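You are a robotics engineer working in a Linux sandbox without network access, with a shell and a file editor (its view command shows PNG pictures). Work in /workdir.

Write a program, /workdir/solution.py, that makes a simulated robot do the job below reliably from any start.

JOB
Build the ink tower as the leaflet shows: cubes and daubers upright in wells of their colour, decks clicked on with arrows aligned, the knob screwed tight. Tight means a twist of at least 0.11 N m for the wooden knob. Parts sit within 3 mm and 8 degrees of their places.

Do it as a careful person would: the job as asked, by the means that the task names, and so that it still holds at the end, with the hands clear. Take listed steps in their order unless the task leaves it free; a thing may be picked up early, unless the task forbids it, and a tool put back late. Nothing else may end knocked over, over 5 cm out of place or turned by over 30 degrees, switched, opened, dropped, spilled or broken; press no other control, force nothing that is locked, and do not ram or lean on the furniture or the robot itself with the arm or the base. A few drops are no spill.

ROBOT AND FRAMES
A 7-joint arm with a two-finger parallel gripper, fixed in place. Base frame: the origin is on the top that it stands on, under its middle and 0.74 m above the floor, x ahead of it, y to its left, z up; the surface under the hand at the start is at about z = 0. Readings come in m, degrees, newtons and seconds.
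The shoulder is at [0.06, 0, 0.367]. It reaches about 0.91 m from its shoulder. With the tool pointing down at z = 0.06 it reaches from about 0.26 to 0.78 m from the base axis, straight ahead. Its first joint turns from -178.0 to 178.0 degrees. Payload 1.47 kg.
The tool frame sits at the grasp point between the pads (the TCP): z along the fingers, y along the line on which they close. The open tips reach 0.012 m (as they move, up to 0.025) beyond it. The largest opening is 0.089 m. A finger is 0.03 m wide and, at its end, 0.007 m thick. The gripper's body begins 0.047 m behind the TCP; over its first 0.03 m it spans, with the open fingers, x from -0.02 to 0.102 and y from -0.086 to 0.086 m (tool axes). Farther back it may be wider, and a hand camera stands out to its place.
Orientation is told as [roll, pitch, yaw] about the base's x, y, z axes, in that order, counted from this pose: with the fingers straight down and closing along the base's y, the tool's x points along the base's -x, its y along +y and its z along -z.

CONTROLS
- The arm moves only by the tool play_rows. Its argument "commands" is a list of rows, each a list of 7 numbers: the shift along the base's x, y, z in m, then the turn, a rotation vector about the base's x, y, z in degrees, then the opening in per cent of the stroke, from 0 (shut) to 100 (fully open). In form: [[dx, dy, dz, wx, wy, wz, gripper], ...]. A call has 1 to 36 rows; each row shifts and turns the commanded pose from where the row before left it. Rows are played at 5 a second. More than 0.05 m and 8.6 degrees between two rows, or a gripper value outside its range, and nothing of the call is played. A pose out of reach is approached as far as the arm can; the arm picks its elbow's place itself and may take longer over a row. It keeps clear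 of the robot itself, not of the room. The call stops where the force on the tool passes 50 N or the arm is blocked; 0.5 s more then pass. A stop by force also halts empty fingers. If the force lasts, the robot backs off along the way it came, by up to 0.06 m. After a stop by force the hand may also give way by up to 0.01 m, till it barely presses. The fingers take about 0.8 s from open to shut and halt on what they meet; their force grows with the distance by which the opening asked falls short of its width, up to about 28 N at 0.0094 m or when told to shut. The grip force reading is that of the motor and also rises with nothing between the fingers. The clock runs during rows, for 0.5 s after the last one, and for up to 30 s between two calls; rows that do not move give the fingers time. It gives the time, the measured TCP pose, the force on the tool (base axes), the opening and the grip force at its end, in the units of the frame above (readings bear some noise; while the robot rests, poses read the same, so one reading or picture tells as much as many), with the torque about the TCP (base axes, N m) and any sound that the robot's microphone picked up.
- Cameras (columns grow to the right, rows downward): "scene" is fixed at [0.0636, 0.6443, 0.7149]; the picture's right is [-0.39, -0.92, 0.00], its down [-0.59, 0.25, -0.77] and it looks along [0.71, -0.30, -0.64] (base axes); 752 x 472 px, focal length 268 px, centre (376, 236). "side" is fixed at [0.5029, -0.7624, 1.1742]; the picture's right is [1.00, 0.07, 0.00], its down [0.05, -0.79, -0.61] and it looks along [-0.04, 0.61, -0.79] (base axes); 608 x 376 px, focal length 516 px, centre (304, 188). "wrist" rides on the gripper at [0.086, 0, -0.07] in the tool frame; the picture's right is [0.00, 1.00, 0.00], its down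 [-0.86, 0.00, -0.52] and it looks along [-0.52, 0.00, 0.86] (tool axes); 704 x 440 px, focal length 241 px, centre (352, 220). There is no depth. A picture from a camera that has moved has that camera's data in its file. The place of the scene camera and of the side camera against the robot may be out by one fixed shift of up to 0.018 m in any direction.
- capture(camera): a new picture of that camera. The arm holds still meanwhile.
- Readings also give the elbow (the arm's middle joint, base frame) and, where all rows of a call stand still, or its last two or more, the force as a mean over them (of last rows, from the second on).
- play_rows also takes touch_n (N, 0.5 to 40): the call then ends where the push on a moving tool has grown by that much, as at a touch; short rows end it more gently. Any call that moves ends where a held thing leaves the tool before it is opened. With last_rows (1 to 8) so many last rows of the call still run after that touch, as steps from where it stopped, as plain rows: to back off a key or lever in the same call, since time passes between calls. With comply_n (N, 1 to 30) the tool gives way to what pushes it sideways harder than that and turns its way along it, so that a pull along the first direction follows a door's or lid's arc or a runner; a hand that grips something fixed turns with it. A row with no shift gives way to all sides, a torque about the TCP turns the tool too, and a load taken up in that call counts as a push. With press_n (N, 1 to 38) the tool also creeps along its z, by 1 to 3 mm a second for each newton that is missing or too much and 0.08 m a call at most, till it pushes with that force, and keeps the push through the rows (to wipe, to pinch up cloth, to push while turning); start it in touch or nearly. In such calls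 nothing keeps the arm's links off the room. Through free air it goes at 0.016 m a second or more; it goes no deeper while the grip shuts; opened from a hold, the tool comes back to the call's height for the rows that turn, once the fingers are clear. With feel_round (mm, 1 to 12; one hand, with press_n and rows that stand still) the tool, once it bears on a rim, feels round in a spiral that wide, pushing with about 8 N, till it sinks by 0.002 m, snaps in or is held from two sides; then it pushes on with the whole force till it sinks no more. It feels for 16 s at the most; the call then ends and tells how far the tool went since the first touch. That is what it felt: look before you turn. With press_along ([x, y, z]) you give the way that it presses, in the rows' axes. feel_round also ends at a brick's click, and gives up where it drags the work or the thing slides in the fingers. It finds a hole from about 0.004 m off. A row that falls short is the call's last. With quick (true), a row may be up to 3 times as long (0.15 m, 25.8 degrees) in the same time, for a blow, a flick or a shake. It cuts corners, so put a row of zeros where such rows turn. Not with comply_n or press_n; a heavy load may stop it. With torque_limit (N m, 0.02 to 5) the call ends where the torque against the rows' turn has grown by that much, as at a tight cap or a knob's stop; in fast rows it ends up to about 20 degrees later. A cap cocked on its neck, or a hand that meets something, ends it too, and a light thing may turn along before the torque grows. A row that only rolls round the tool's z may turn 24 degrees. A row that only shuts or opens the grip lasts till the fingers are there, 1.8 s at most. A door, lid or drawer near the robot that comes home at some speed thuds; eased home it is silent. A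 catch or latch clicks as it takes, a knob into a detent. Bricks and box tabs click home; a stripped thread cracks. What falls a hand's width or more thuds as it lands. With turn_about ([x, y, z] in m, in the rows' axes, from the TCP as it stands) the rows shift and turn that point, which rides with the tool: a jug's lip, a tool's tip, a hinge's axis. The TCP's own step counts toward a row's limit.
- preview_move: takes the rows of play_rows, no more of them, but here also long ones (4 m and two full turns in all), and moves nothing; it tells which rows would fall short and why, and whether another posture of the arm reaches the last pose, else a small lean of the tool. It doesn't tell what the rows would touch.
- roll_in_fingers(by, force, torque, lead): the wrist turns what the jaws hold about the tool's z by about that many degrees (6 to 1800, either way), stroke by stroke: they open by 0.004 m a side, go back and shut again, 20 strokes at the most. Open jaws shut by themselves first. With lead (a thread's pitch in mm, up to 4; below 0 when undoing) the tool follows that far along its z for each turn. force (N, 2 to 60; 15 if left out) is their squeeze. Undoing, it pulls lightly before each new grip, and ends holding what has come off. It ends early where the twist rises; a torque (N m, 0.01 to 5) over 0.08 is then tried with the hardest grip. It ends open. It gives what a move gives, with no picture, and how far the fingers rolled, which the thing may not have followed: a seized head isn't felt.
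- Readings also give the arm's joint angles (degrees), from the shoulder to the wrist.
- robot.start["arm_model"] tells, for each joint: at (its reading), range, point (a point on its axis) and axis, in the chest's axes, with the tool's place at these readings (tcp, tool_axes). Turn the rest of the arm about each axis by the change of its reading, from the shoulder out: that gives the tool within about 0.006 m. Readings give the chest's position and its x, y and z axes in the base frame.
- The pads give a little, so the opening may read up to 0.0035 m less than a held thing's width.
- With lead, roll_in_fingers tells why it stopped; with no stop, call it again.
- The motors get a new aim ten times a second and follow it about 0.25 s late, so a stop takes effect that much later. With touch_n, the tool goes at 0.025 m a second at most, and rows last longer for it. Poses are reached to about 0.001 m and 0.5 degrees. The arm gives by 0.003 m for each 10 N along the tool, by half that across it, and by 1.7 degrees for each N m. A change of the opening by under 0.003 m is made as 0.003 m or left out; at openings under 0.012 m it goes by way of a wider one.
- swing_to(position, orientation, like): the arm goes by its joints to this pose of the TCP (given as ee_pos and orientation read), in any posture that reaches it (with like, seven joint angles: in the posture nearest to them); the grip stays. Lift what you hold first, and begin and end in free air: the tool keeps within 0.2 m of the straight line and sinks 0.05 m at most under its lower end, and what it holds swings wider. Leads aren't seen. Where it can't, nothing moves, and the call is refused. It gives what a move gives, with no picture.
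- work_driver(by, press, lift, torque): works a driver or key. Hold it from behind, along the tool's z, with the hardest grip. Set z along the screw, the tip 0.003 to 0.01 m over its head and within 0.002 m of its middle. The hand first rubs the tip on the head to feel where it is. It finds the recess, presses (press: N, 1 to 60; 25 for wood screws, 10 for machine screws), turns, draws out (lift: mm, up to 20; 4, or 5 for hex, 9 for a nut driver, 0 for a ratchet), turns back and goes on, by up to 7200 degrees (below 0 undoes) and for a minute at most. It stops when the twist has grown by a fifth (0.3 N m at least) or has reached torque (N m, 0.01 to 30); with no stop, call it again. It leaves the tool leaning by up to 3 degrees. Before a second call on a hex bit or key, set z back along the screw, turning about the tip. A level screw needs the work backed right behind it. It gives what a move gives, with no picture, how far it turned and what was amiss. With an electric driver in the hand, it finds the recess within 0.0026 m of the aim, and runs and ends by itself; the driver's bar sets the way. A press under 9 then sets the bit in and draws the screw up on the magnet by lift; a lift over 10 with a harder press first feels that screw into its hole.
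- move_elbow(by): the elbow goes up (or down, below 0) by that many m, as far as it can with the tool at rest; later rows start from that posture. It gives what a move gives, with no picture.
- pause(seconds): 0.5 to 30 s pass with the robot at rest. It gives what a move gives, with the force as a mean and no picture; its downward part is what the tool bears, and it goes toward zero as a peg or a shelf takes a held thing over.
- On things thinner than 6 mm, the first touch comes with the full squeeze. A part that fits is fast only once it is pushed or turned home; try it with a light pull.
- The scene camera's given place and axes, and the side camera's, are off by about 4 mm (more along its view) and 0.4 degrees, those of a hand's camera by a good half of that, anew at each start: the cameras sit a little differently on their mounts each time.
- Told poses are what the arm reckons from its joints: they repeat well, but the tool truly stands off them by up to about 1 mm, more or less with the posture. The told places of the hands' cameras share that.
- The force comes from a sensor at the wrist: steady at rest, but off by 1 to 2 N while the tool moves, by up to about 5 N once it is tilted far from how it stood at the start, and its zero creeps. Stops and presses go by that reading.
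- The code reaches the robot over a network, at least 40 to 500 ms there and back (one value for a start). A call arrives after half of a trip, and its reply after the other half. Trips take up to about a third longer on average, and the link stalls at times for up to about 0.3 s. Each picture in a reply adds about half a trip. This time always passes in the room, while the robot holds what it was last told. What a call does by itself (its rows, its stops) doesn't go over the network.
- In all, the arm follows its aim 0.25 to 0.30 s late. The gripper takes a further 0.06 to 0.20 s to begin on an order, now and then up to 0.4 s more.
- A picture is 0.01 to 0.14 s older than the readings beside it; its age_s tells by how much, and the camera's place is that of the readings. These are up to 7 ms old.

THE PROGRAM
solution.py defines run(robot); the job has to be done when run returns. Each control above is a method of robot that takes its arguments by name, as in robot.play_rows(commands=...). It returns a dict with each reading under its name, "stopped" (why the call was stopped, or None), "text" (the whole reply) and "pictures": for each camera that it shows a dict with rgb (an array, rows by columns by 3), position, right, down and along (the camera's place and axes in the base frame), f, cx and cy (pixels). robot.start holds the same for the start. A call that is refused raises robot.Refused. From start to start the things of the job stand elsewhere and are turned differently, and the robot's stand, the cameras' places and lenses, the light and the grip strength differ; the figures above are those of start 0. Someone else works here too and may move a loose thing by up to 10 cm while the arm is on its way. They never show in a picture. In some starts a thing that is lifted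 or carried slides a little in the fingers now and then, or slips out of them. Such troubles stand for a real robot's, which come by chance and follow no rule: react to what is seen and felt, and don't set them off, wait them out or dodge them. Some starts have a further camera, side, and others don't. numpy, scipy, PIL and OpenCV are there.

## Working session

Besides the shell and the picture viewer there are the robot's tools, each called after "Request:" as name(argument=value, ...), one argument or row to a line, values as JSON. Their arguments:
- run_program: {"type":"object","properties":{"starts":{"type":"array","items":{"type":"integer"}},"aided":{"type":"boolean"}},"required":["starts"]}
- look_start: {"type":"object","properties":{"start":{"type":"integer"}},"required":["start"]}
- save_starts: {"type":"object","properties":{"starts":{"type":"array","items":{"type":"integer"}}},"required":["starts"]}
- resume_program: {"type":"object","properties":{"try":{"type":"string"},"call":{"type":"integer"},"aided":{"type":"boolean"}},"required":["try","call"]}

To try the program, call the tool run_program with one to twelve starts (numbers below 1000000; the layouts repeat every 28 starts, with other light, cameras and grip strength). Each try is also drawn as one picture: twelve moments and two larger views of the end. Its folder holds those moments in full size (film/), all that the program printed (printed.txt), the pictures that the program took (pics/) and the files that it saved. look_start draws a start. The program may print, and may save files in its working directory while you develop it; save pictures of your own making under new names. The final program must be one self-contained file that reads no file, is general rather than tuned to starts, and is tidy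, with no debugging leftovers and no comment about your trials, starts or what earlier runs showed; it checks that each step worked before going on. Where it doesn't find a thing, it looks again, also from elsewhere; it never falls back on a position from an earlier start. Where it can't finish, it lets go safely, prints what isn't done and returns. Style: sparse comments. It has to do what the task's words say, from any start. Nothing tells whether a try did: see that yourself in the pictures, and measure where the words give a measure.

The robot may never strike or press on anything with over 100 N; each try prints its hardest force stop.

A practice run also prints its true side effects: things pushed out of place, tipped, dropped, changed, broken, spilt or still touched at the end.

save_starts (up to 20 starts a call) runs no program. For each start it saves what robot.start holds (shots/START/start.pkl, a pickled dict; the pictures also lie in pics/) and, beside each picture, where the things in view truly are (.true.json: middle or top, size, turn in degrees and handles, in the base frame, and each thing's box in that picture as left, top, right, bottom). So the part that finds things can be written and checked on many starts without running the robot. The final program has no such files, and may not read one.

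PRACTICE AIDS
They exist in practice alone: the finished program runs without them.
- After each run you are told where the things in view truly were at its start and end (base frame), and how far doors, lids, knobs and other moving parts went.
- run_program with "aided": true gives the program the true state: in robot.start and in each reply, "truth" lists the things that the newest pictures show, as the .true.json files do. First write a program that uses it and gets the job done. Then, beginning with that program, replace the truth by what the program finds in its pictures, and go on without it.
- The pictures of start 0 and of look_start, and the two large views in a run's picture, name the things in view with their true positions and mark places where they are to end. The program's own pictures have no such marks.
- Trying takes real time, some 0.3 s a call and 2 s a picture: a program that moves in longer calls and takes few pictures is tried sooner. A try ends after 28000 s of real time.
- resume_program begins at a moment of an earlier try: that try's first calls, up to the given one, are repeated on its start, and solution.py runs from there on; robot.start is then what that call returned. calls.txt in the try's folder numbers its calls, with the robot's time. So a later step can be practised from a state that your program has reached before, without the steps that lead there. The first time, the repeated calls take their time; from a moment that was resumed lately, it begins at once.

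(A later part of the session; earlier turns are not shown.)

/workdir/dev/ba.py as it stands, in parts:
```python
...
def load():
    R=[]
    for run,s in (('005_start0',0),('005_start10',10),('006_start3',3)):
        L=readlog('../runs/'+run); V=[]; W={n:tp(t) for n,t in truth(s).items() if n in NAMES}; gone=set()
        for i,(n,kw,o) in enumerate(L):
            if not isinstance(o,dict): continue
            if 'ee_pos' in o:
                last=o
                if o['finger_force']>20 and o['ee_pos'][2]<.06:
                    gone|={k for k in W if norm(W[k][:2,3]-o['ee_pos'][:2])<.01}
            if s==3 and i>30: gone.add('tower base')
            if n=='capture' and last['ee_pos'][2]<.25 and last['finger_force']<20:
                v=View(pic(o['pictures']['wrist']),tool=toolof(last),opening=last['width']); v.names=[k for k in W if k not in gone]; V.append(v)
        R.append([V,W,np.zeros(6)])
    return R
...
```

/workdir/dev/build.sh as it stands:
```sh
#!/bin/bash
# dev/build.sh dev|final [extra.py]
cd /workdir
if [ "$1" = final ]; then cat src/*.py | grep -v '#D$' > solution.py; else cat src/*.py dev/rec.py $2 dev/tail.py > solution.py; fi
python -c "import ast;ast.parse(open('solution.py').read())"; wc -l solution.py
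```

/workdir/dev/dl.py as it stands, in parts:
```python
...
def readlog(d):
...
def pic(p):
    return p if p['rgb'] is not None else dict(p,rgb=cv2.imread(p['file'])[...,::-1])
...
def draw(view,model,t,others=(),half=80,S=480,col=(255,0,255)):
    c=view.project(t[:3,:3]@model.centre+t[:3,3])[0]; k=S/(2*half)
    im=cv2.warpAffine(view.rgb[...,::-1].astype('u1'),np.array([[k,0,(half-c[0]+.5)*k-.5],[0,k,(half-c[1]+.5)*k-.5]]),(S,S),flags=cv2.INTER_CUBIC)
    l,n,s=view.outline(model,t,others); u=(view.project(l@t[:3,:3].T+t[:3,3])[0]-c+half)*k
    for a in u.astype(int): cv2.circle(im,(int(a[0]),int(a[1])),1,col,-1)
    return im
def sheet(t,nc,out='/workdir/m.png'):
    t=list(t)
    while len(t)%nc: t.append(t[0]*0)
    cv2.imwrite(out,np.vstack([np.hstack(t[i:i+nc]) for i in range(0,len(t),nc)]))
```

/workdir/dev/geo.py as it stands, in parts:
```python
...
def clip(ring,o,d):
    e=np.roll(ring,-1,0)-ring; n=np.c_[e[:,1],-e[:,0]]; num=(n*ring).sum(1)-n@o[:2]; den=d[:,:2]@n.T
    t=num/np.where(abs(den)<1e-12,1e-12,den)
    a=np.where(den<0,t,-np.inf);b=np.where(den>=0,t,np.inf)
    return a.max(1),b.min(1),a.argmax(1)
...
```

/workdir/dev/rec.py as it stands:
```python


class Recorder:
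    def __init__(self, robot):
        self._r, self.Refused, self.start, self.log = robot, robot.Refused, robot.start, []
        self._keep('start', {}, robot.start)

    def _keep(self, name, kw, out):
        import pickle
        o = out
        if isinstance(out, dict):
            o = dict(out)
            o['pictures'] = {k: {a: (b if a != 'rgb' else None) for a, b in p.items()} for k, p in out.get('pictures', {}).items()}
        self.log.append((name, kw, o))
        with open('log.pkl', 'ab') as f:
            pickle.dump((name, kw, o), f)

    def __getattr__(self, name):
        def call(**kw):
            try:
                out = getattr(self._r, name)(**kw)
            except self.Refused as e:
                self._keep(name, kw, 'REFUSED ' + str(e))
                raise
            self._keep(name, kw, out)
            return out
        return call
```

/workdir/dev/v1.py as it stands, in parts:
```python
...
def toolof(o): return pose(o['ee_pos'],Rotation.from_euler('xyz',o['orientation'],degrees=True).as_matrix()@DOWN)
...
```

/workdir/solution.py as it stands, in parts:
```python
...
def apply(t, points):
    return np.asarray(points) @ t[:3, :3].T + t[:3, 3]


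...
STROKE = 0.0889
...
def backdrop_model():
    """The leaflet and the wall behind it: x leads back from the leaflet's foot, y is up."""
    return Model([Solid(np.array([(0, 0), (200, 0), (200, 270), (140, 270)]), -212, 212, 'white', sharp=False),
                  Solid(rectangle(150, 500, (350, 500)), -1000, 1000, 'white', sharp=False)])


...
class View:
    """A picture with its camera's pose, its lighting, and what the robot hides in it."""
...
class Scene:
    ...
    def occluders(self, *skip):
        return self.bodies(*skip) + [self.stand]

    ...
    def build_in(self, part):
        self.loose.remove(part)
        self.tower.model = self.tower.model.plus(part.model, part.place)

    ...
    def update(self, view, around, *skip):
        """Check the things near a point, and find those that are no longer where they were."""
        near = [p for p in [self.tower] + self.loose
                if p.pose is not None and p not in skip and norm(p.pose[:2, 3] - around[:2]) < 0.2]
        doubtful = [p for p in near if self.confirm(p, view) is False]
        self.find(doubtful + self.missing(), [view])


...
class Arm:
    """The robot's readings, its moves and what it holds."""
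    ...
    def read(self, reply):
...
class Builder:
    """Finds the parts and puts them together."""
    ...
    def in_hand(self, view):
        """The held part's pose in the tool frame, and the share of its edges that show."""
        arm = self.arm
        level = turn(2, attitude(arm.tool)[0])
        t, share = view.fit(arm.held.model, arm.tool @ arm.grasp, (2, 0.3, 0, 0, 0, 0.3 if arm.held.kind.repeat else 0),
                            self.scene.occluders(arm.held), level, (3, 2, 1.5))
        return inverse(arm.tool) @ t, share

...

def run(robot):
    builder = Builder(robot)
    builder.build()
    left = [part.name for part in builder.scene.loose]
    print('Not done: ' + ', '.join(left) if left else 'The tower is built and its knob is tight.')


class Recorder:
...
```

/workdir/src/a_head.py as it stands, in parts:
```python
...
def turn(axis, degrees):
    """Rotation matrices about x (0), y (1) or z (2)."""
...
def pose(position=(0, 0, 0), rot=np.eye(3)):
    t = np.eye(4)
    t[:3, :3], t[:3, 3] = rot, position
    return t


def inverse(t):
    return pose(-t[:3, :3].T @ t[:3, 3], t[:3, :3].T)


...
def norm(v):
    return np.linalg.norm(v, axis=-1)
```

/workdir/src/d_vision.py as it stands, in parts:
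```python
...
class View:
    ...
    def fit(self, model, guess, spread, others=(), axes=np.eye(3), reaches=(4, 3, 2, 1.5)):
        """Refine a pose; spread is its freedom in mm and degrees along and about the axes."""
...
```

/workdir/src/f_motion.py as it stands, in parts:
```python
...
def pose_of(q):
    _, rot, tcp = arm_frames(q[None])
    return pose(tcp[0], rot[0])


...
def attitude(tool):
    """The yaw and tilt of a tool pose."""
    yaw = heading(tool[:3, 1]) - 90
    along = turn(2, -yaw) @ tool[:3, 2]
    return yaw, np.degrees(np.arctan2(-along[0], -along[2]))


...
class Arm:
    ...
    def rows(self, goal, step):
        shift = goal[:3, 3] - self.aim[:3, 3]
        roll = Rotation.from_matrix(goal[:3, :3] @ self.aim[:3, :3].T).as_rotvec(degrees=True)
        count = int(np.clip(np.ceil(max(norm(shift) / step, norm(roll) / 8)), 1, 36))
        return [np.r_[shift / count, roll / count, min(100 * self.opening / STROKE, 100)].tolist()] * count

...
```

```bash
cd /workdir; cut -c1-190 runs/007_start3/my.txt | head -130
```

```text
      move [0.3692, 0.2459, 0.36] [ 0.1 -0.4  0. ] [-0.2, -0.1, 0.2]  
      swing [357.41 236.53 360.  ] [-10.   0.] [  38.  -18.   -0.  130.   -0.   68. -132.] dq 3 3.6 
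      swing [357.41 236.53 360.  ] [-98.   0.] [ 38. -18.  -0. 130.  -0.  68. -44.] dq 1 7.6 
      swing [357.41 236.53 360.  ] [-186.   -0.] [ 38. -18.  -0. 130.  -0.  68.  44.] dq 2 11.4 
      swing [357.41 236.53 360.  ] [86. -0.] [ 38. -18.  -0. 130.  -0.  68. 132.] dq 3 15.2 
      found tower base 0.73 [ 0.33 -0.07 -0.  ] lean 0
survey [0.61 0.11] 44.0 ['pink dauber']
      swing [349.15 -79.95 200.  ] [33. -0.] [-15. -21.   0. 161.   0.  40. 132.] dq 1 48.1 
      swing [347.73 -84.93 110.  ] [-239.    0.] [-17.  -1.   0. 164.   0.  17.  43.] dq 2 52.4 
      swing [346.98 -87.42 170.  ] [-151.   -0.] [-17. -15.  -0. 163.  -0.  33. -45.] dq 1 56.7 
      swing [347.14 -86.9  110.  ] [-63.  -0.] [ -17.   -1.   -0.  164.   -0.   17. -133.] dq 4 60.8 
      confirm tower base score 0.76 share 0.29 [-0.03  1.15]
calibrated [-0.13  1.83 -7.11] [325.22 -80.32] [0.93 0.98 0.76 0.78]
== pink cube call 17 time 60.8
   pick pink cube cost 11 [-32.  -0.] [ 0.  0. 90.] 
      swing [268.9  304.55 123.05] [-32.  -0.] [ 56.   6.  -0. 150.   0.  24. -93.] dq 2 67.7 
   seen [-0.68  0.26  0.  ]
      move [0.268, 0.3051, 0.1047] [-0.22  0.3  -0.35] [-0.3, 0.1, -0.2]  
      move [0.2682, 0.305, 0.0334] [-0.02  0.2   0.35] [-0.3, 0.3, 0.1] {'touch_n': 7} 
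      stay [0.2682, 0.305, 0.0337] 0.032 [-0.4, 0.3, 0.7] [-0.39, 0.27, 0.39]   
   gripped [-0.48 -0.04 -0.  ] share 0.68
      move [0.2677, 0.3049, 0.1236] [-0.52  0.1   0.55] [0.0, 0.4, -0.1]  
   seat cost 94
      swing [300.32 -47.73 138.05] [-188.   -0.] [-11. -19.  -0. 174.  -0.  25.  -4.] dq 2 83.3 
   in hand [-0.77  0.02 -0.  ] share 0.17 0.032
!! TROUBLE the pink cube has slid in the fingers call 27
   set down [0.3  0.32 0.03] [-120.   -0.]
      swing [300.37 320.55 123.7 ] [-120.   -0.] [ 53.  11.  -0. 144.   0.  26.  -7.] dq 1 87.1 
      move [0.3002, 0.32, 0.0607] [-0.17 -0.55  0.  ] [-0.5, 0.1, -0.2]  
      move [0.3004, 0.3203, 0.0333] [ 0.03 -0.25  3.6 ] [0.3, 0.5, 0.6] {'touch_n': 3} stopped in row 11: the force on the tool changed by as much as was ask
      stay [0.3003, 0.3203, 0.0333] 0.0461 [0.0, 0.5, 0.0] [0.13, 0.39, 0.1]   
      move [0.2996, 0.3199, 0.1234] [-0.8 -0.4  0.1] [-0.1, 0.4, -0.2]  
   pick pink cube cost 1 [-120.   -0.] [ 0.  0. 90.] 
      swing [300.02 319.81 123.05] [-120.    0.] [ 53.  11.   0. 144.  -0.  26.  -7.] dq 2 98.4 
      stay [0.2997, 0.3201, 0.1231] 0.0707 [-0.2, 0.3, -0.2] [-0.1, 0.33, -0.2]   
   seen [-1.93 -0.76  0.  ]
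      move [0.2981, 0.3189, 0.1048] [ 0.01 -0.14 -0.25] [-0.3, 0.3, -0.3]  
      move [0.2982, 0.3192, 0.0338] [0.11 0.16 0.75] [0.0, 0.4, 0.1] {'touch_n': 7} 
      stay [0.2979, 0.3187, 0.0336] 0.032 [-0.2, 0.2, 0.1] [-0.09, 0.21, 0.11]   
   gripped [-0.36 -0.58  0.  ] share 0.66
      move [0.2982, 0.3192, 0.1242] [0.11 0.16 1.15] [0.1, 0.2, -0.2]  
   seat cost 88
      swing [300.32 -47.73 138.05] [-188.   -0.] [-11. -19.  -0. 174.  -0.  25.  -4.] dq 1 115.7 
   in hand [-0.79  0.03 -0.  ] share 0.86 0.032
   tower [-0.21  0.22 -0.46] z -0.46 yaw -0.00 share 0.77
      move [0.3, -0.0482, 0.1183] [-0.06 -0.1   0.15] [0.4, 0.0, -0.4]  
      move [0.2997, -0.0477, 0.0575] [-0.36  0.4  -0.65] [-0.2, 0.3, -0.3]  
   in hand [-1.04  0.3  -0.  ] share 0.64 0.032
   tower [-0.05 -0.31  0.27] z -0.18 yaw 0.01 share 0.79
      move [0.3006, -0.0492, 0.0568] [ 0.23 -0.4  -0.27] [-0.1, 0.3, -0.2]  
      move [0.2997, -0.0479, 0.0566] [-0.07  0.11  0.42] [-0.1, 0.2, -0.3]  
   aligned [-0.3   0.51  8.18]
      move [0.3002, -0.0477, 0.0484] [0.43 0.31 3.4 ] [-0.1, 0.2, 1.3] {'touch_n': 4} stopped in row 6: the force on the tool changed by as much as was aske
   touched [ 0.2   0.71 -0.02] tool frame [ 0.1  -0.73]
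      stay [0.2999, -0.0487, 0.0485] 0.04 [-0.2, 0.3, 0.0] [-0.08, 0.36, 0.04]   
      move [0.3003, -0.0483, 0.1334] [ 0.1 -0.6 -0. ] [-0.2, 0.4, -0.3]  
   tower [ 0.26  0.11 -0.18] z -0.37 yaw -0.05 share 0.80
   verify [ 0.44 -0.64  0.  ] tool frame [-0.64  0.44] yaw -0.8 score 0.88 share 0.80
== orange cube call 53 time 130.2
   pick orange cube cost 9 [-216.    0.] [ 0.  0. 90.] 
      swing [ 483.7  -120.74  123.05] [-216.    0.] [-16.  16.  -0. 135.   0.  29.  20.] dq 2 134.4 
      stay [0.483, -0.1204, 0.1235] 0.0707 [-0.3, 0.0, -0.4] [-0.21, 0.08, -0.37]   
   seen [-0.31  0.53  0.  ]
      move [0.483, -0.1204, 0.1054] [-0.38 -0.18  0.35] [-0.5, 0.4, -0.1]  
      move [0.4834, -0.1201, 0.0332] [0.02 0.12 0.15] [-0.1, 0.0, 0.0] {'touch_n': 7} 
      stay [0.4833, -0.1201, 0.0334] 0.032 [-0.4, 0.1, 0.2] [-0.34, 0.09, 0.09]   
   gripped [-0.22  0.45  0.  ] share 0.83
      move [0.4839, -0.1203, 0.1223] [ 0.52 -0.08 -0.75] [-0.3, 0.3, -0.5]  
   seat cost 84
      swing [ 292.62 -105.18  137.69] [-188.   -0.] [-24. -17.  -0. 172.  -0.  25. -17.] dq 1 152.1 
   in hand [ 0.8  -0.42  0.  ] share 0.89 0.032
   tower [ 0.16 -0.01  0.26] z -0.11 yaw 0.05 share 0.84
      move [0.2924, -0.1049, 0.1183] [-0.54 -0.12  0.01] [0.0, 0.1, -0.4]  
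      move [0.2924, -0.1047, 0.0579] [-0.54  0.08 -0.39] [-0.1, 0.3, -0.1]  
   in hand [-0.14 -0.22  0.  ] share 0.64 0.032
   tower [-0.22 -0.01  0.08] z -0.02 yaw -0.01 share 0.84
      move [0.2937, -0.1053, 0.0569] [ 0.45 -0.44  0.13] [-0.3, 0.2, -0.3]  
      move [0.2923, -0.1048, 0.0557] [ 0.04 -0.46 -0.05] [-0.1, 0.2, -0.1]  
   aligned [-0.41 -0.02  7.32]
      move [0.2927, -0.1048, 0.0487] [ 0.44 -0.46  3.27] [0.1, -0.2, 0.1] {'touch_n': 4} stopped in row 6: the force on the tool changed by as much as was aske
   touched [-0.01 -0.02  0.32] tool frame [-0.01  0.02]
      stay [0.2926, -0.1047, 0.0487] 0.04 [-0.2, 0.0, 0.0] [-0.04, 0.01, -0.14]   
      move [0.2911, -0.1042, 0.1336] [-1.6  0.6 -0.1] [0.0, 0.2, -0.2]  
   tower [ 0.35 -0.17  0.08] z 0.06 yaw 0.03 share 0.85
   verify [-0.04 -0.08  0.  ] tool frame [-0.08 -0.04] yaw -0.7 score 0.84 share 0.80
== red cube call 73 time 165.5
   pick red cube cost 13 [-77.  -0.] [ 0.  0. 90.] 
      swing [173.15 356.2  123.05] [-77.  -0.] [ 72.   7.  -0. 149.   0.  24. -31.] dq 3 169.9 
      stay [0.1732, 0.3565, 0.1228] 0.0707 [-0.1, 0.1, -0.1] [-0.05, 0.17, -0.21]   
   seen [ 0.36 -0.66  0.  ]
      move [0.1738, 0.3555, 0.1048] [ 0.3  -0.04 -0.25] [-0.1, 0.2, 0.1]  
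      move [0.1736, 0.355, 0.0322] [ 0.1  -0.54 -0.85] [-0.3, 0.3, -0.6] {'touch_n': 7} 
      stay [0.1733, 0.3555, 0.0325] 0.0323 [-0.3, 0.2, 0.0] [-0.28, 0.16, 0.0]   
   gripped [ 0.77 -0.63  0.  ] share 0.69
      move [0.1738, 0.3551, 0.1235] [ 0.3  -0.44  0.45] [-0.2, 0.2, -0.5]  
   seat cost 108
      swing [ 350.42 -113.05  138.11] [-188.   -0.] [-21.  -6.   0. 161.   0.  25. -14.] dq 2 186.5 
   in hand [-2.03  0.51 -0.  ] share 0.93 0.0323
!! TROUBLE the red cube has slid in the fingers call 84
   set down [0.18 0.36 0.03] [-90.  -0.]
      swing [180.63 359.34 122.5 ] [-90.  -0.] [ 71.   8.   0. 148.  -0.  24. -19.] dq 3 191.0 
      move [0.1807, 0.3594, 0.0594] [ 0.07  0.06 -0.1 ] [-0.3, 0.2, -0.4]  
      move [0.1806, 0.3596, 0.0325] [-0.03  0.26  4.  ] [0.1, 0.1, 0.3] {'touch_n': 3} stopped in row 11: the force on the tool changed by as much as was ask
      stay [0.1805, 0.3595, 0.0325] 0.0461 [0.1, 0.2, -0.2] [-0.05, 0.12, -0.13]   
      move [0.1807, 0.3589, 0.1222] [ 0.1 -0.7 -0.3] [0.1, 0.3, -0.3]  
   pick red cube cost 1 [-90.  -0.] [ 0.  0. 90.] 
      swing [179.92 360.29 123.05] [-90.  -0.] [ 72.   8.   0. 148.  -0.  24. -19.] dq 5 201.7 
      stay [0.18, 0.3606, 0.123] 0.0707 [-0.1, 0.1, -0.4] [-0.26, 0.05, -0.3]   
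   seen [-0.59 -0.64  0.  ]
      move [0.1792, 0.3597, 0.1051] [-0.14  0.05  0.05] [-0.2, 0.0, 0.0]  
      move [0.1793, 0.3599, 0.033] [-0.04  0.25 -0.05] [-0.1, 0.1, -0.5] {'touch_n': 7} 
      stay [0.1793, 0.3597, 0.033] 0.0323 [-0.2, 0.2, -0.2] [-0.09, 0.07, -0.27]   
   gripped [-0.79 -0.63 -0.  ] share 0.71
      move [0.1789, 0.3596, 0.1232] [-0.44 -0.05  0.15] [0.2, 0.4, -0.4]  
   seat cost 107
      swing [ 350.42 -113.05  138.11] [-188.   -0.] [-21.  -6.   0. 161.   0.  25. -14.] dq 3 218.2 
   in hand [-0.74 -0.01  0.  ] share 0.91 0.032
   tower [-0.14  0.18 -0.21] z -0.15 yaw -0.07 share 0.94
      move [0.3515, -0.1135, 0.1177] [ 0.39  0.16 -0.15] [0.0, 0.2, -0.3]  
      move [0.3513, -0.1131, 0.0576] [ 0.19  0.56 -0.25] [-0.3, 0.2, -0.4]  
   in hand [-1.27  0.42  0.  ] share 0.65 0.032
!! TROUBLE the red cube has slid in the fingers call 104
      move [0.3512, -0.1129, 0.1274] [-0.16  0.21 -0.2 ] [-0.2, 0.1, -0.4]  
   set down [0.18 0.36 0.03] [-90.  -0.]
      swing [180.63 360.96 123.  ] [-90.  -0.] [ 72.   8.   0. 148.  -0.  24. -18.] dq 3 228.5 
      move [0.1805, 0.3614, 0.0601] [-0.13  0.44  0.1 ] [-0.3, 0.2, -0.4]  
      move [0.1813, 0.3615, 0.0331] [0.67 0.54 4.1 ] [-0.5, 0.2, 0.2] {'touch_n': 3} stopped in row 11: the force on the tool changed by as much as was ask
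      stay [0.1812, 0.3612, 0.0331] 0.0461 [-0.4, 0.4, -0.2] [-0.42, 0.3, -0.15]   
      move [0.181, 0.361, 0.1235] [-0.3 -0.5  0.4] [-0.1, 0.1, -0.3]  
   pick red cube cost 1 [-90.  -0.] [ 0.  0. 90.] 
```

```bash
cd /workdir; cat dev/dl.py dev/v1.py; ls runs/007_start3/pics | head -12; ls runs/007_start3/pics | wc -l; head -30 runs/007_start3/calls.txt | cut -c1-150
```

```text
import sys,pickle,glob,json,time,os,re
sys.path.insert(0,'/workdir')
import numpy as np,cv2
np.set_printoptions(precision=2,suppress=True,linewidth=170)
def core(g):
    g.setdefault('LOG',lambda *a:None); g.setdefault('NCALL',lambda:0)
    src=''.join(open(f).read() for f in sorted(glob.glob('/workdir/src/*.py')))
    open('/tmp/core_%d.py'%os.getpid(),'w').write(src); exec(compile(src,'/tmp/core_%d.py'%os.getpid(),'exec'),g)
def readlog(d):
    out=[]
    with open(d+'/log.pkl','rb') as f:
        while True:
            try: out.append(pickle.load(f))
            except EOFError: break
    files={}
    for f in sorted(glob.glob(d+'/pics/*.png')): files.setdefault(f[:-4].split('_')[-1],[]).append(f)
    for n,kw,o in out:
        if isinstance(o,dict):
            for k,p in o['pictures'].items():
                p['file']=files[k].pop(0) if files.get(k) else None
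    return out
def pic(p):
    return p if p['rgb'] is not None else dict(p,rgb=cv2.imread(p['file'])[...,::-1])
def truth(s):
    th={}
    for f in glob.glob(f'/workdir/shots/{s%28}/pics/*.true.json')+glob.glob(f'/workdir/shots/{s%28+28}/pics/*.true.json'):
        for t in json.load(open(f))['things']: th[t['name'].replace('sealed ','')]=t
    return th
def draw(view,model,t,others=(),half=80,S=480,col=(255,0,255)):
    c=view.project(t[:3,:3]@model.centre+t[:3,3])[0]; k=S/(2*half)
    im=cv2.warpAffine(view.rgb[...,::-1].astype('u1'),np.array([[k,0,(half-c[0]+.5)*k-.5],[0,k,(half-c[1]+.5)*k-.5]]),(S,S),flags=cv2.INTER_CUBIC)
    l,n,s=view.outline(model,t,others); u=(view.project(l@t[:3,:3].T+t[:3,3])[0]-c+half)*k
    for a in u.astype(int): cv2.circle(im,(int(a[0]),int(a[1])),1,col,-1)
    return im
def sheet(t,nc,out='/workdir/m.png'):
    t=list(t)
    while len(t)%nc: t.append(t[0]*0)
    cv2.imwrite(out,np.vstack([np.hstack(t[i:i+nc]) for i in range(0,len(t),nc)]))
from dl import *; core(globals())
base=deck_model(['pink','orange','red','purple'],15,51,59)
def toolof(o): return pose(o['ee_pos'],Rotation.from_euler('xyz',o['orientation'],degrees=True).as_matrix()@DOWN)
M={'tower base':base,'cube deck':deck_model(['yellow','green','teal','blue'],5,41,49),'dauber deck':deck_model(['pink','red','green','blue'],5,56,66,True),'wooden knob':knob_model()}
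for i in INKS: M[i+' cube']=cube_model(i)
for i in ('pink','red','green','blue'): M[i+' dauber']=dauber_model(i)
def tp(t): return pose((*t['centre'][:2],0),turn(2,t['yaw']))
if __name__=='__main__':
  ims=[]
  for s in (0,10):
    L=readlog(f'../runs/005_start{s}'); T=truth(s); V=[]; t0=time.time()
    for n,kw,o in L:
        if 'ee_pos' in o: last=o
        if n=='capture': V.append(View(pic(o['pictures']['wrist']),tool=toolof(last)))
    print(time.time()-t0); t0=time.time()
    for sub in (V[5:],V[6:],V[4:],V[5:8]):
        C,t=calibrate(sub,base,tp(T['tower base']))
        print(s,C[:3,3]*1000,Rotation.from_matrix(C[:3,:3]).as_rotvec(degrees=True),t[:3,3]*1000,heading(t[:3,0]),T['tower base']['centre'],time.time()-t0)
    C,t=calibrate(V[5:],base,tp(T['tower base']))
    for v in V: v.camera=v.told@C
    for n,m in M.items():
        out=[]
        for v in V[4:]:
            g=tp(T[n])
            if v.sees(m,g)<.9 or norm(v.camera[:3,3]-g[:3,3])>.3: continue
            t,sh=v.fit(m,g,(9,9,9,0,0,20)); out.append('%s %.1f (%.2f)'%((t[:3,3]-g[:3,3])*1000,wrap(heading(t[:3,0])-T[n]['yaw']),sh))
            if len(out)==1 and s==10 or n=='tower base' and len(out)==2: ims.append(draw(v,m,t,half=m.radius*1500,S=400))
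        if out: print(n,' | '.join(out))
  sheet(ims,4)
000_scene.json
000_scene.png
000_side.json
000_side.png
000_wrist.json
000_wrist.png
003_wrist.json
003_wrist.png
006_wrist.json
006_wrist.png
008_wrist.json
008_wrist.png
118
1 2.0 s play_rows
2 3.6 s swing_to
3 4.2 s capture
4 7.6 s swing_to
5 8.0 s capture
6 11.4 s swing_to
7 11.9 s capture
8 15.2 s swing_to
9 15.7 s capture
10 48.1 s swing_to
11 48.7 s capture
12 52.4 s swing_to
13 52.9 s capture
14 56.7 s swing_to
15 57.2 s capture
16 60.8 s swing_to
17 61.4 s capture
18 67.7 s swing_to
19 68.2 s capture
20 71.1 s play_rows
21 71.7 s preview_move
22 75.7 s play_rows
23 77.4 s play_rows
24 77.9 s capture
25 80.1 s play_rows
26 83.3 s swing_to
27 83.8 s capture
28 87.1 s swing_to
29 87.6 s capture
30 90.0 s play_rows
```

```bash
cd /workdir; ls runs/007_start3; cat > dev/tail.py <<'E'


import time as _time, traceback as _tb, pickle as _pk, os as _os
np.set_printoptions(precision=2, suppress=True, linewidth=250)
_F = []
def LOG(*a):
    if not _F: _F.append(open('my.txt', 'w'))
    print(*a, file=_F[0], flush=True)
_run = run
_R, _B = [], []
def NCALL(): return len(_R[0].log) - 1
def SNAP(tag):
    b = _B[0]; sc, arm = b.scene, b.arm
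    st = dict(tag=tag, call=NCALL(), corr=arm.correction, held=arm.held and arm.held.name, grasp=arm.grasp, aim=arm.aim, opening=arm.opening,
              tool=arm.tool, width=arm.width, q=arm.q, poses={p.name: (p.pose, p.last_seen) for p in [sc.tower] + sc.loose}, back=[t for _, t in sc.backdrop],
              own={k: v for k, v in vars(b).items() if k not in ('scene', 'planner', 'arm') and isinstance(v, (np.ndarray, float, int, type(None)))})
    with open('state.pkl', 'ab') as f: _pk.dump(st, f)
_init, _look, _install = Builder.__init__, Arm.look, Builder.install
def _i(self, robot): _B.append(self); _init(self, robot)
def _l(self):
    v = _look(self); SNAP('look'); return v
def _in(self, part): SNAP('install'); return _install(self, part)
Builder.__init__, Arm.look, Builder.install = _i, _l, _in
def RESTORE(b, st):
    sc, arm = b.scene, b.arm
    for p in list(sc.loose):
        if p.name not in st['poses']: sc.build_in(p)
    for p in [sc.tower] + sc.loose:
        p.pose, p.last_seen = st['poses'][p.name]
        if p.name == st['held']: arm.held = p
    sc.backdrop = [(backdrop_model(), t) for t in st['back']]
    arm.correction, arm.grasp, arm.aim, arm.opening, arm.tool, arm.width, arm.q = (st[k] for k in ('corr', 'grasp', 'aim', 'opening', 'tool', 'width', 'q'))
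    vars(b).update(st['own'])
def run(robot):
    _R.append(Recorder(robot)); t0 = _time.time()
    try: (globals().get('EXTRA') or _run)(_R[0])
    except SystemExit: pass
    except Exception: LOG(_tb.format_exc()); print(_tb.format_exc()[-300:])
    LOG('END real %.0f cpu %.0f calls %d' % (_time.time() - t0, _time.process_time(), NCALL()))
E
cat > dev/replay.py <<'E'
# replay.py RUN : runs the present dev build against a recorded log (in /tmp/replay), giving state.pkl and my.txt
from dl import *
import shutil
d=os.path.abspath(sys.argv[1]); L=readlog(d)
def full(o): return dict(o,pictures={k:pic(p) if p['file'] else p for k,p in o['pictures'].items()})
class R:
    Refused=KeyError
    def __init__(s): s.start=full(L[0][2]); s.i=0
    def __getattr__(s,n):
        def call(**kw):
            s.i+=1
            if s.i>=len(L) or L[s.i][0]!=n: print('diverged at',s.i); raise SystemExit
            if isinstance(L[s.i][2],str): raise KeyError(L[s.i][2])
            return full(L[s.i][2]) if n=='capture' else L[s.i][2]
        return call
shutil.rmtree('/tmp/replay',ignore_errors=True); os.mkdir('/tmp/replay'); os.chdir('/tmp/replay')
g={}; exec(compile(open(sys.argv[2] if len(sys.argv)>2 else '/workdir/solution.py').read(),'/workdir/solution.py','exec'),g); g['run'](R())
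E
cat > dev/st.py <<'E'
# offline access to the program's state at each picture of a run
from v1 import *
_t=open('/workdir/dev/tail.py').read(); exec(_t[_t.index('def RESTORE'):_t.index('def run(')])
class Fake:
    Refused=KeyError
    def __init__(s,d): s.start=dict(d,stopped=None)
class Run:
    def __init__(s,name):
        s.d=glob.glob(f'/workdir/runs/{name}*')[0]; s.L=readlog(s.d); s.S=[]
        with open(s.d+'/state.pkl','rb') as f:
            while True:
                try: s.S.append(pickle.load(f))
                except EOFError: break
        s.looks={t['call']:t for t in s.S if t['tag']=='look'}
    def at(s,call):
        st=s.looks[call]; b=Builder(Fake(s.L[0][2])); RESTORE(b,st); a=b.arm
        return b,View(pic(s.L[call][2]['pictures']['wrist']),a.correction,a.tool,np.clip(a.width,.002,STROKE))
E
export OMP_NUM_THREADS=1 OPENBLAS_NUM_THREADS=1; dev/build.sh dev; cd dev; time python replay.py ../runs/007_start3 | tail -2; cp /tmp/replay/state.pkl ../runs/007_start3/; tail -1 /tmp/replay/my.txt
cat > h1.py <<'E'
from st import *
r=Run('007'); ims=[]
for c in [c for c,s in r.looks.items() if s['held']][:12]:
    b,v=r.at(c); a=b.arm
    g,sh=b.in_hand(v); print(c,a.held.name,(g-a.grasp)[:3,3]*1000,'%.2f'%sh,v.told[:3,3]*1000-apply(a.tool,(.086,0,-.07))*1000, r.L[c][2]['pictures']['wrist'].get('age_s'))
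    ims.append(draw(v,a.held.model,a.tool@g,b.scene.occluders(a.held),half=55,S=400))
sheet(ims,4)
E
python h1.py
```

```text
calls.txt
film
film.png
log.pkl
my.txt
pics
printed.txt
solution.py
1532 solution.py
Trouble: the red cube has slid in the fingers
Not done: red cube, purple cube, cube deck, yellow cube, green cube, teal cube, blue cube, dauber deck, pink dauber, red dauber, green dauber, blue dauber, knob
END real 56 cpu 56 calls 215
24 pink cube [-0.48 -0.04 -0.  ] 0.68 [-1.3   0.45 -0.05] 0.027
27 pink cube [-0.77  0.02 -0.  ] 0.17 [-1.61  1.02  0.3 ] 0.023
29 pink cube [-2.   -0.07  0.  ] 0.95 [-0.97 -1.06 -0.25] 0.026
41 pink cube [-0.36 -0.58  0.  ] 0.66 [-1.52  0.09  0.15] 0.036
44 pink cube [-0.79  0.03 -0.  ] 0.86 [-1.56  0.62  0.45] 0.044
47 pink cube [-1.04  0.3  -0.  ] 0.64 [-1.82  0.26  0.45] 0.04
61 orange cube [-0.22  0.45  0.  ] 0.83 [-1.85  0.7   0.2 ] 0.047
64 orange cube [ 0.8  -0.42  0.  ] 0.89 [-1.09  0.43  0.15] 0.034
67 orange cube [-0.14 -0.22  0.  ] 0.64 [-1.77  0.48  0.45] 0.042
81 red cube [ 0.77 -0.63  0.  ] 0.69 [-1.52  0.21 -0.2 ] 0.046
84 red cube [-2.03  0.51 -0.  ] 0.93 [-1.91  0.44 -0.2 ] 0.035
86 red cube [-0.83 -0.15 -0.  ] 0.99 [-0.89 -0.18  0.05] 0.05
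real	0m56.723s
user	0m55.869s
sys	0m0.415s
```

View /workdir/m.png

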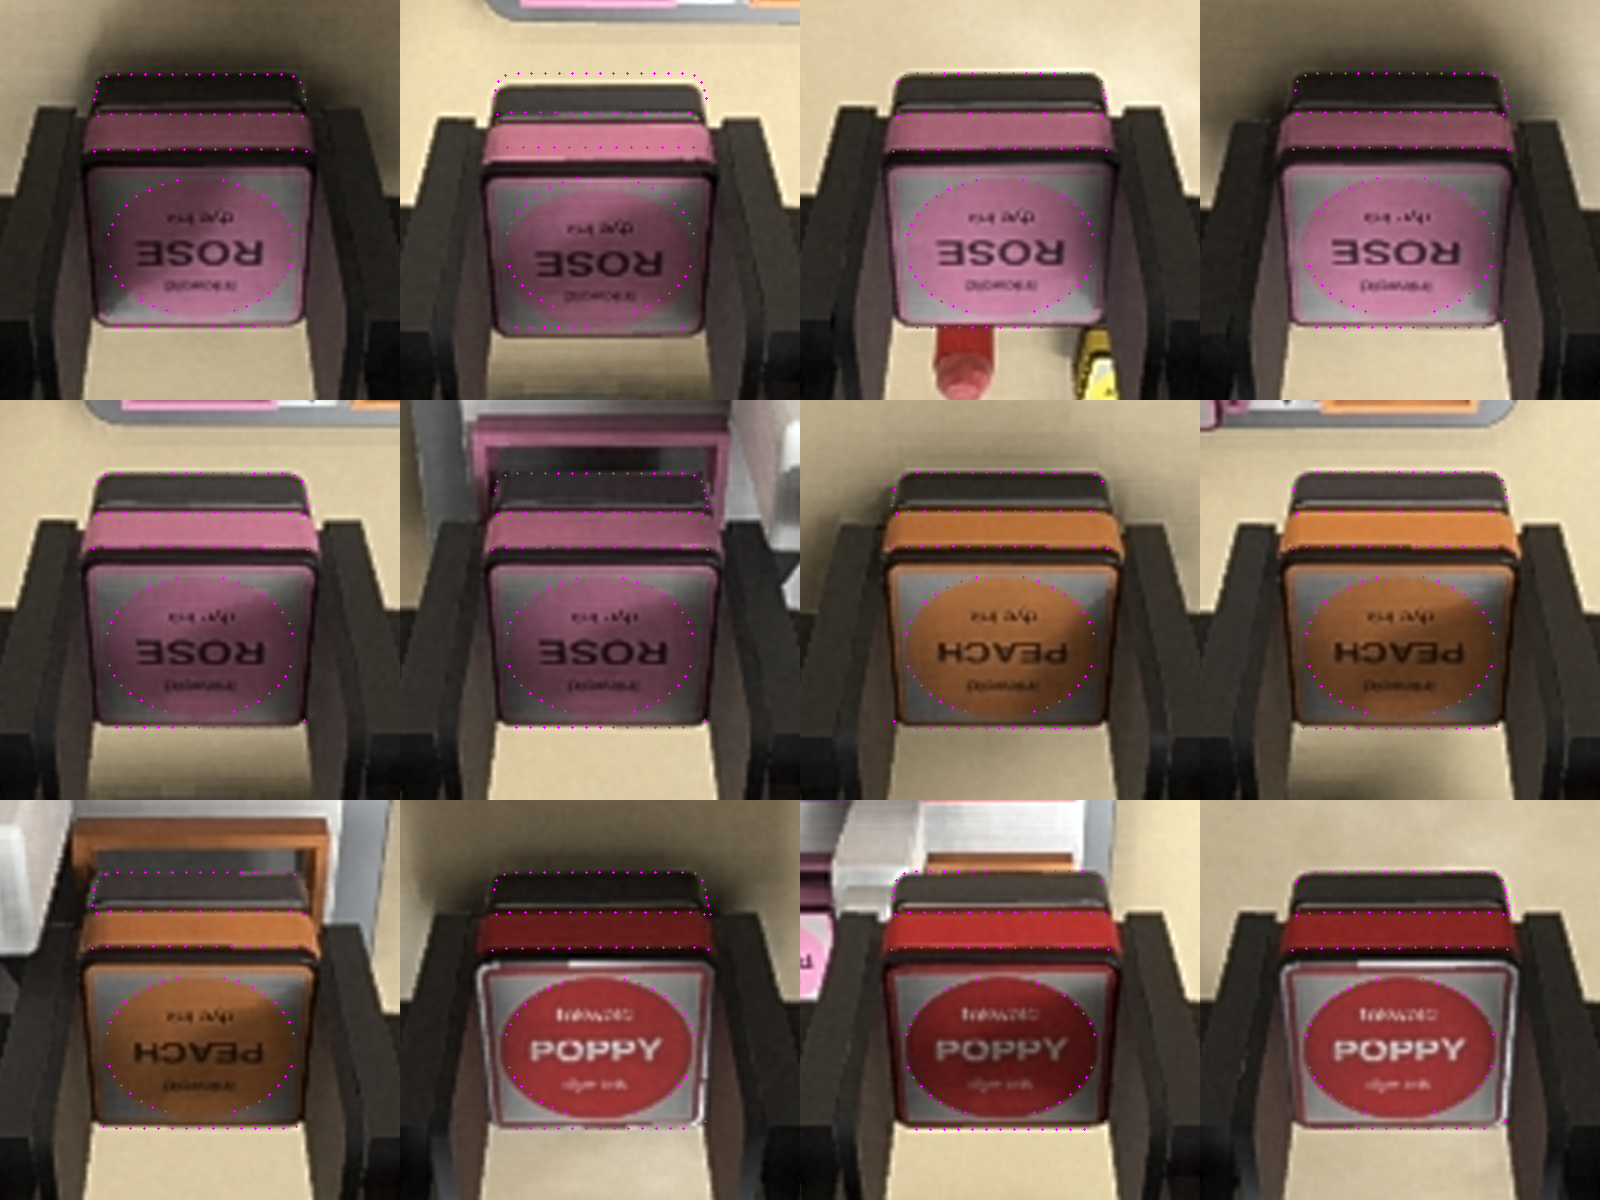

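```bash
cd /workdir/dev; cat > h2.py <<'E'
from st import *
r=Run('007'); A=[];B=[];C=[];D=[];E=[]
for c,s in r.looks.items():
    p=r.L[c][2]['pictures']['wrist']; cam=pose(p['position'],Rotation.from_matrix(np.c_[p['right'],p['down'],p['along']]).as_matrix())
    def v(t): return np.r_[t[:3,3]*1000,Rotation.from_matrix(t[:3,:3]).as_rotvec(degrees=True)]
    if not A: M0=inverse(s['tool'])@cam; print(p, r.L[c][2].keys())
    tc=cam@inverse(M0)
    A.append(v(inverse(s['tool'])@tc)); B.append(v(inverse(s['aim'])@tc)); C.append(v(inverse(s['aim'])@s['tool'])); D.append(v(inverse(pose_of(s['q']))@tc)); E.append(v(inverse(pose_of(s['q']))@s['tool']))
for n,X in zip(('cam-tool','cam-aim','tool-aim','cam-fk','tool-fk'),(A,B,C,D,E)): print(n,np.mean(X,0),np.std(X,0))
print(r.L[26][2]['text']); print(r.L[27][2]['text'])
E
python h2.py
```

```text
{'position': array([0.27, 0.25, 0.43]), 'right': array([ 0.17,  0.99, -0.  ]), 'down': array([ 0.84, -0.14,  0.52]), 'along': array([ 0.51, -0.09, -0.86]), 'f': 241.1, 'cx': 352.0, 'cy': 220.0, 'age_s': 0.034, 'rgb': None, 'file': '/workdir/runs/007_start3/pics/003_wrist.png'} dict_keys(['stopped', 'text', 'taken', 'pictures'])
cam-tool [-1.78 -0.68  0.07 -0.07  0.    0.12] [0.86 0.78 0.21 0.05 0.08 0.07]
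cam-aim [-1.8  -0.68  0.17 -0.03 -0.02  0.09] [1.03 0.8  0.36 0.09 0.12 0.15]
tool-aim [-0.03 -0.    0.1   0.04 -0.02 -0.03] [0.41 0.34 0.31 0.11 0.1  0.15]
cam-fk [-1.78 -0.65  0.08 -0.08  0.02  0.12] [0.95 0.8  0.28 0.05 0.09 0.08]
tool-fk [-0.    0.03  0.01 -0.01  0.01  0.01] [0.32 0.29 0.23 0.04 0.04 0.06]
time: 83.3
ee_pos: [0.3002, -0.048, 0.1384]
orientation: [-0.2, 0.0, 172.4]
ft_force: [-0.1, 0.4, -0.2]
wrist_torque: [-0.06, -0.01, 0.0]
width: 0.032
finger_force: 28.2
joint angles: [-10.0, -19.6, -1.8, 174.0, -0.9, 25.6, -3.3]
elbow: [0.0112, 0.007, 0.661]
chest position: [0.0001, 0.0, 0.367]
chest axes: [[1.0, 0.0, 0.0], [0.0, 1.0, 0.0], [0.0, 0.0, 1.0]]
taken
```

```bash
cd /workdir/dev; cat > h2.py <<'E'
from st import *
for d in ('007_start3','005_start0','005_start10','006_start3'):
    L=readlog('../runs/'+d); rows=[]; 
    for n,kw,o in L:
        if isinstance(o,str): continue
        if 'ee_pos' in o: last=o
        if 'wrist' in o['pictures']:
            p=o['pictures']['wrist']; cam=pose(p['position'],Rotation.from_matrix(np.c_[p['right'],p['down'],p['along']]).as_matrix()); rows.append((cam,toolof(last),pose_of(np.array(last['joint angles'])),n))
    print(d,len(rows),set(r[3] for r in rows))
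    if len(rows)<4: continue
    for k in (1,2):
        A=np.vstack([np.c_[r[k][:3,:3],np.eye(3)] for r in rows]); y=np.concatenate([(r[0]-r[k])[:3,3]-r[k][:3,:3]@(.086,0,-.07) for r in rows])
        x=np.linalg.lstsq(np.r_[A,np.eye(6)*1e-2],np.r_[y,np.zeros(6)],rcond=None)[0]; res=(y-A@x).reshape(-1,3)*1000
        print('  ',k,x*1000,res.std(0))
    rv=np.array([Rotation.from_matrix(r[1][:3,:3].T@r[0][:3,:3]).as_rotvec(degrees=True) for r in rows]); print('   rot',rv.mean(0),rv.std(0))
    if d[:3]=='007':
        for r in rows[:22]: print('     ',r[1][:3,3],'%5.0f'%attitude(r[1])[0],((r[0]-r[1])[:3,3]-r[1][:3,:3]@(.086,0,-.07))*1000,((r[0]-r[2])[:3,3]-r[2][:3,:3]@(.086,0,-.07))*1000)
print(repr(list(p['position'])))
E
python h2.py
```

```text
007_start3 57 {'start', 'capture'}
   1 [-0.35 -0.01 12.49 -1.28  0.35 12.62] [0.34 0.29 0.2 ]
   2 [ -0.37   0.06 -11.45  -1.37   0.4  -11.31] [0.42 0.31 0.3 ]
   rot [-24.43 -24.41  87.62] [0.08 0.08 0.07]
      [0.37 0.25 0.26]     0 [-1.    0.45  0.  ] [-1.55  0.74 -0.01]
      [0.36 0.24 0.36]   -10 [-1.13  0.11  0.2 ] [-1.4   0.36  0.11]
      [0.36 0.24 0.36]   -98 [-1.64  0.01  0.05] [-1.8   0.22  0.25]
      [0.36 0.24 0.36]  -186 [-1.7   0.34  0.1 ] [-1.38 -0.14  0.15]
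      [0.36 0.24 0.36]    86 [-1.43  0.43  0.  ] [-1.16  0.78  0.45]
      [ 0.35 -0.08  0.2 ]    32 [-0.68  0.86  0.55] [-1.38  0.77  0.26]
      [ 0.35 -0.08  0.11]  -239 [-2.08  0.32  0.3 ] [-2.23  0.43  0.04]
      [ 0.35 -0.09  0.17]  -152 [-1.34  0.01 -0.05] [-1.46 -0.2   0.11]
      [ 0.35 -0.09  0.11]   -64 [-1.16  0.01  0.25] [-1.4   0.34  0.24]
      [0.27 0.3  0.12]   -32 [-0.88 -0.2   0.  ] [-0.77  0.06  0.51]
      [0.27 0.3  0.03]   -31 [-1.3   0.45 -0.05] [-0.89  0.55  0.39]
      [ 0.3  -0.05  0.14]  -188 [-1.61  1.02  0.3 ] [-1.7   0.91  0.27]
      [0.3  0.32 0.12]  -120 [-0.97 -1.06 -0.25] [-1.64 -0.51 -0.02]
      [0.3  0.32 0.12]  -120 [-1.47  0.26  0.35] [-1.13 -0.49  0.24]
      [0.3  0.32 0.03]  -120 [-1.52  0.09  0.15] [-1.46 -0.35 -0.21]
      [ 0.3  -0.05  0.14]  -188 [-1.56  0.62  0.45] [-1.39  0.5   0.25]
      [ 0.3  -0.05  0.06]  -188 [-1.82  0.26  0.45] [-1.8   0.43  0.49]
      [ 0.3  -0.05  0.13]  -188 [-1.82  0.46  0.25] [-1.59  0.71  0.25]
      [ 0.48 -0.12  0.12]  -216 [-1.6   0.69  0.2 ] [-1.68  0.7   0.57]
      [ 0.48 -0.12  0.03]  -217 [-1.85  0.7   0.2 ] [-2.44  0.72 -0.66]
      [ 0.29 -0.11  0.14]  -188 [-1.09  0.43  0.15] [-1.33  0.14 -0.18]
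      [ 0.29 -0.1   0.06]  -188 [-1.77  0.48  0.45] [-2.11  0.67  0.16]
005_start0 10 {'start', 'capture'}
   1 [-0.36 -0.05  2.92 -1.02 -0.53  3.14] [0.17 0.15 0.22]
   2 [-0.26  0.06 -0.32 -0.79 -0.54 -0.03] [0.3  0.22 0.28]
   rot [-24.41 -24.38  87.61] [0.07 0.05 0.04]
005_start10 10 {'start', 'capture'}
   1 [-0.36 -0.06  3.81  0.95  0.66  4.02] [0.11 0.16 0.2 ]
   2 [-0.4   0.1   7.55  0.86  0.68  7.86] [0.29 0.22 0.26]
   rot [-24.44 -24.39  87.55] [0.08 0.1  0.05]
006_start3 87 {'start', 'capture'}
   1 [-0.39  0.03  3.91 -1.48  0.43  4.06] [0.25 0.2  0.26]
   2 [ -0.25   0.15 -14.28  -1.51   0.51 -14.07] [0.36 0.33 0.4 ]
   rot [-24.42 -24.35  87.64] [0.06 0.07 0.04]
[np.float64(0.5374), np.float64(-0.3303), np.float64(0.109)]
```

```bash
cd /workdir/dev; cat > h3.py <<'E'
from st import *
X=[]
for s in range(32):
    d=pickle.load(open(f'../shots/{s}/start.pkl','rb')); p=d['pictures']['wrist']; t=toolof(d)
    cam=pose(p['position'],Rotation.from_matrix(np.c_[p['right'],p['down'],p['along']]).as_matrix()); m=inverse(t)@cam
    X.append(np.r_[m[:3,3]*1000,Rotation.from_matrix((turn(1,-31.1)@turn(2,90)).T@m[:3,:3]).as_rotvec(degrees=True),p['f']])
X=np.array(X); print(X.mean(0),X.std(0),X.min(0),X.max(0))
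# tower scatter with told-camera vs tool-derived camera
r=Run('007'); MT=pose((.08565,0,-.07),turn(1,-31.1)@turn(2,90)); A=[];B=[]
for c,s in r.looks.items():
    b,v=r.at(c); tw=b.scene.tower
    if c<20 or norm((s['tool']-tw.pose)[:2,3])>.06: continue
    t,sh=v.fit(tw.model,tw.pose,(2,2,.7,0,0,2),b.scene.occluders(tw))
    A.append(t[:3,3]*1000); B.append((t[:3,3]-v.told[:3,3]+(s['tool']@MT)[:3,3])*1000); print(c,r.L[c-1][0],'%.0f'%attitude(s['tool'])[0],A[-1],B[-1],'%.2f'%sh)
print(np.std(A,0),np.std(B,0))
E
python h3.py
```

```text
[ 85.6   -0.04 -70.17  -0.04  -0.01   0.01 241.1 ] [0.99 0.92 0.19 0.05 0.05 0.06 0.  ] [ 84.    -1.6  -70.65  -0.19  -0.12  -0.11 241.1 ] [ 87.     1.6  -69.85   0.03   0.12   0.11 241.1 ]
27 swing_to -188 [324.87 -80.29  -0.22] [326.14 -81.26  -0.52] 0.76
44 swing_to -188 [325.02 -80.1   -0.46] [326.22 -80.67  -0.91] 0.77
47 play_rows -188 [324.96 -80.41  -0.18] [326.44 -80.62  -0.63] 0.79
53 play_rows -188 [325.22 -80.3   -0.36] [326.7  -80.71  -0.61] 0.80
64 swing_to -188 [325.38 -80.31  -0.11] [326.12 -80.69  -0.26] 0.84
67 play_rows -188 [325.15 -80.32  -0.02] [326.58 -80.75  -0.47] 0.84
73 play_rows -187 [325.5  -80.48   0.06] [326.14 -80.29  -0.04] 0.85
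84 swing_to -188 [325.33 -80.42   0.25] [326.9  -80.81   0.45] 0.95
101 swing_to -188 [325.36 -80.3   -0.15] [326.4 -81.2   0. ] 0.94
104 play_rows -188 [325.05 -80.3   -0.03] [326.58 -80.29  -0.08] 0.73
122 swing_to -188 [325.25 -80.34   0.17] [326.89 -80.63   0.22] 0.93
139 swing_to -187 [325.1  -80.12   0.26] [327.04 -80.79   0.11] 0.93
156 swing_to -188 [325.58 -80.5    0.1 ] [325.6  -80.78   0.2 ] 0.96
159 play_rows -188 [325.   -80.12   0.11] [326.42 -80.24  -0.24] 0.68
177 swing_to -188 [325.61 -80.13   0.07] [326.43 -80.86  -0.18] 0.89
194 swing_to -188 [325.56 -80.23   0.22] [326.7  -80.92   0.02] 0.95
197 play_rows -188 [325.25 -80.36  -0.19] [326.88 -80.55  -0.28] 0.75
215 swing_to -188 [325.33 -80.2    0.02] [326.53 -81.36   0.07] 0.92
[0.22 0.12 0.2 ] [0.35 0.3  0.34]
```

```bash
cd /workdir/dev; cat > h3.py <<'E'
from st import *
r=Run('007'); MT=pose((.0856,0,-.0701),turn(1,-31.1)@turn(2,90)); G={}
for c,s in r.looks.items():
    p=r.L[c][2]['pictures']['wrist']; cam=pose(p['position'],Rotation.from_matrix(np.c_[p['right'],p['down'],p['along']]).as_matrix())@inverse(MT)
    n,kw,o=r.L[c-1]; key=n if n=='swing_to' else ('move' if any(kw['commands'][0][:3]) else 'stay')
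    G.setdefault(key,[]).append(np.r_[(cam-s['aim'])[:3,3],(s['tool']-s['aim'])[:3,3],(cam-s['tool'])[:3,3]]*1000)
for k,X in G.items(): print(k,len(X),'cam-aim,tool-aim,cam-tool\n',np.mean(X,0),'\n',np.std(X,0))
print(np.array(G['move']))
E
python h3.py
```

```text
swing_to 28 cam-aim,tool-aim,cam-tool
 [-1.36  0.36 -0.09 -0.18  0.08 -0.15 -1.18  0.27  0.05] 
 [0.27 0.21 0.31 0.31 0.37 0.25 0.39 0.35 0.24]
stay 21 cam-aim,tool-aim,cam-tool
 [-1.46  0.29  0.24 -0.02 -0.01  0.01 -1.44  0.3   0.23] 
 [0.28 0.31 0.35 0.28 0.28 0.37 0.13 0.14 0.13]
move 7 cam-aim,tool-aim,cam-tool
 [-1.58  0.39 -0.18 -0.29  0.2  -0.29 -1.29  0.19  0.11] 
 [0.36 0.26 0.15 0.61 0.38 0.19 0.28 0.15 0.13]
[[-1.73  0.6  -0.37 -0.36  0.4  -0.65 -1.36  0.2   0.27]
 [-1.24 -0.18  0.05  0.1  -0.6  -0.   -1.34  0.42  0.05]
 [-1.9   0.45 -0.07 -0.54  0.08 -0.39 -1.36  0.37  0.32]
 [-2.24  0.57 -0.01 -1.6   0.6  -0.1  -0.64 -0.03  0.09]
 [-1.29  0.6  -0.3   0.19  0.56 -0.25 -1.48  0.04 -0.05]
 [-1.49  0.36 -0.19 -0.23  0.22 -0.3  -1.26  0.14  0.11]
 [-1.17  0.29 -0.34  0.4   0.14 -0.32 -1.57  0.16 -0.02]]
```

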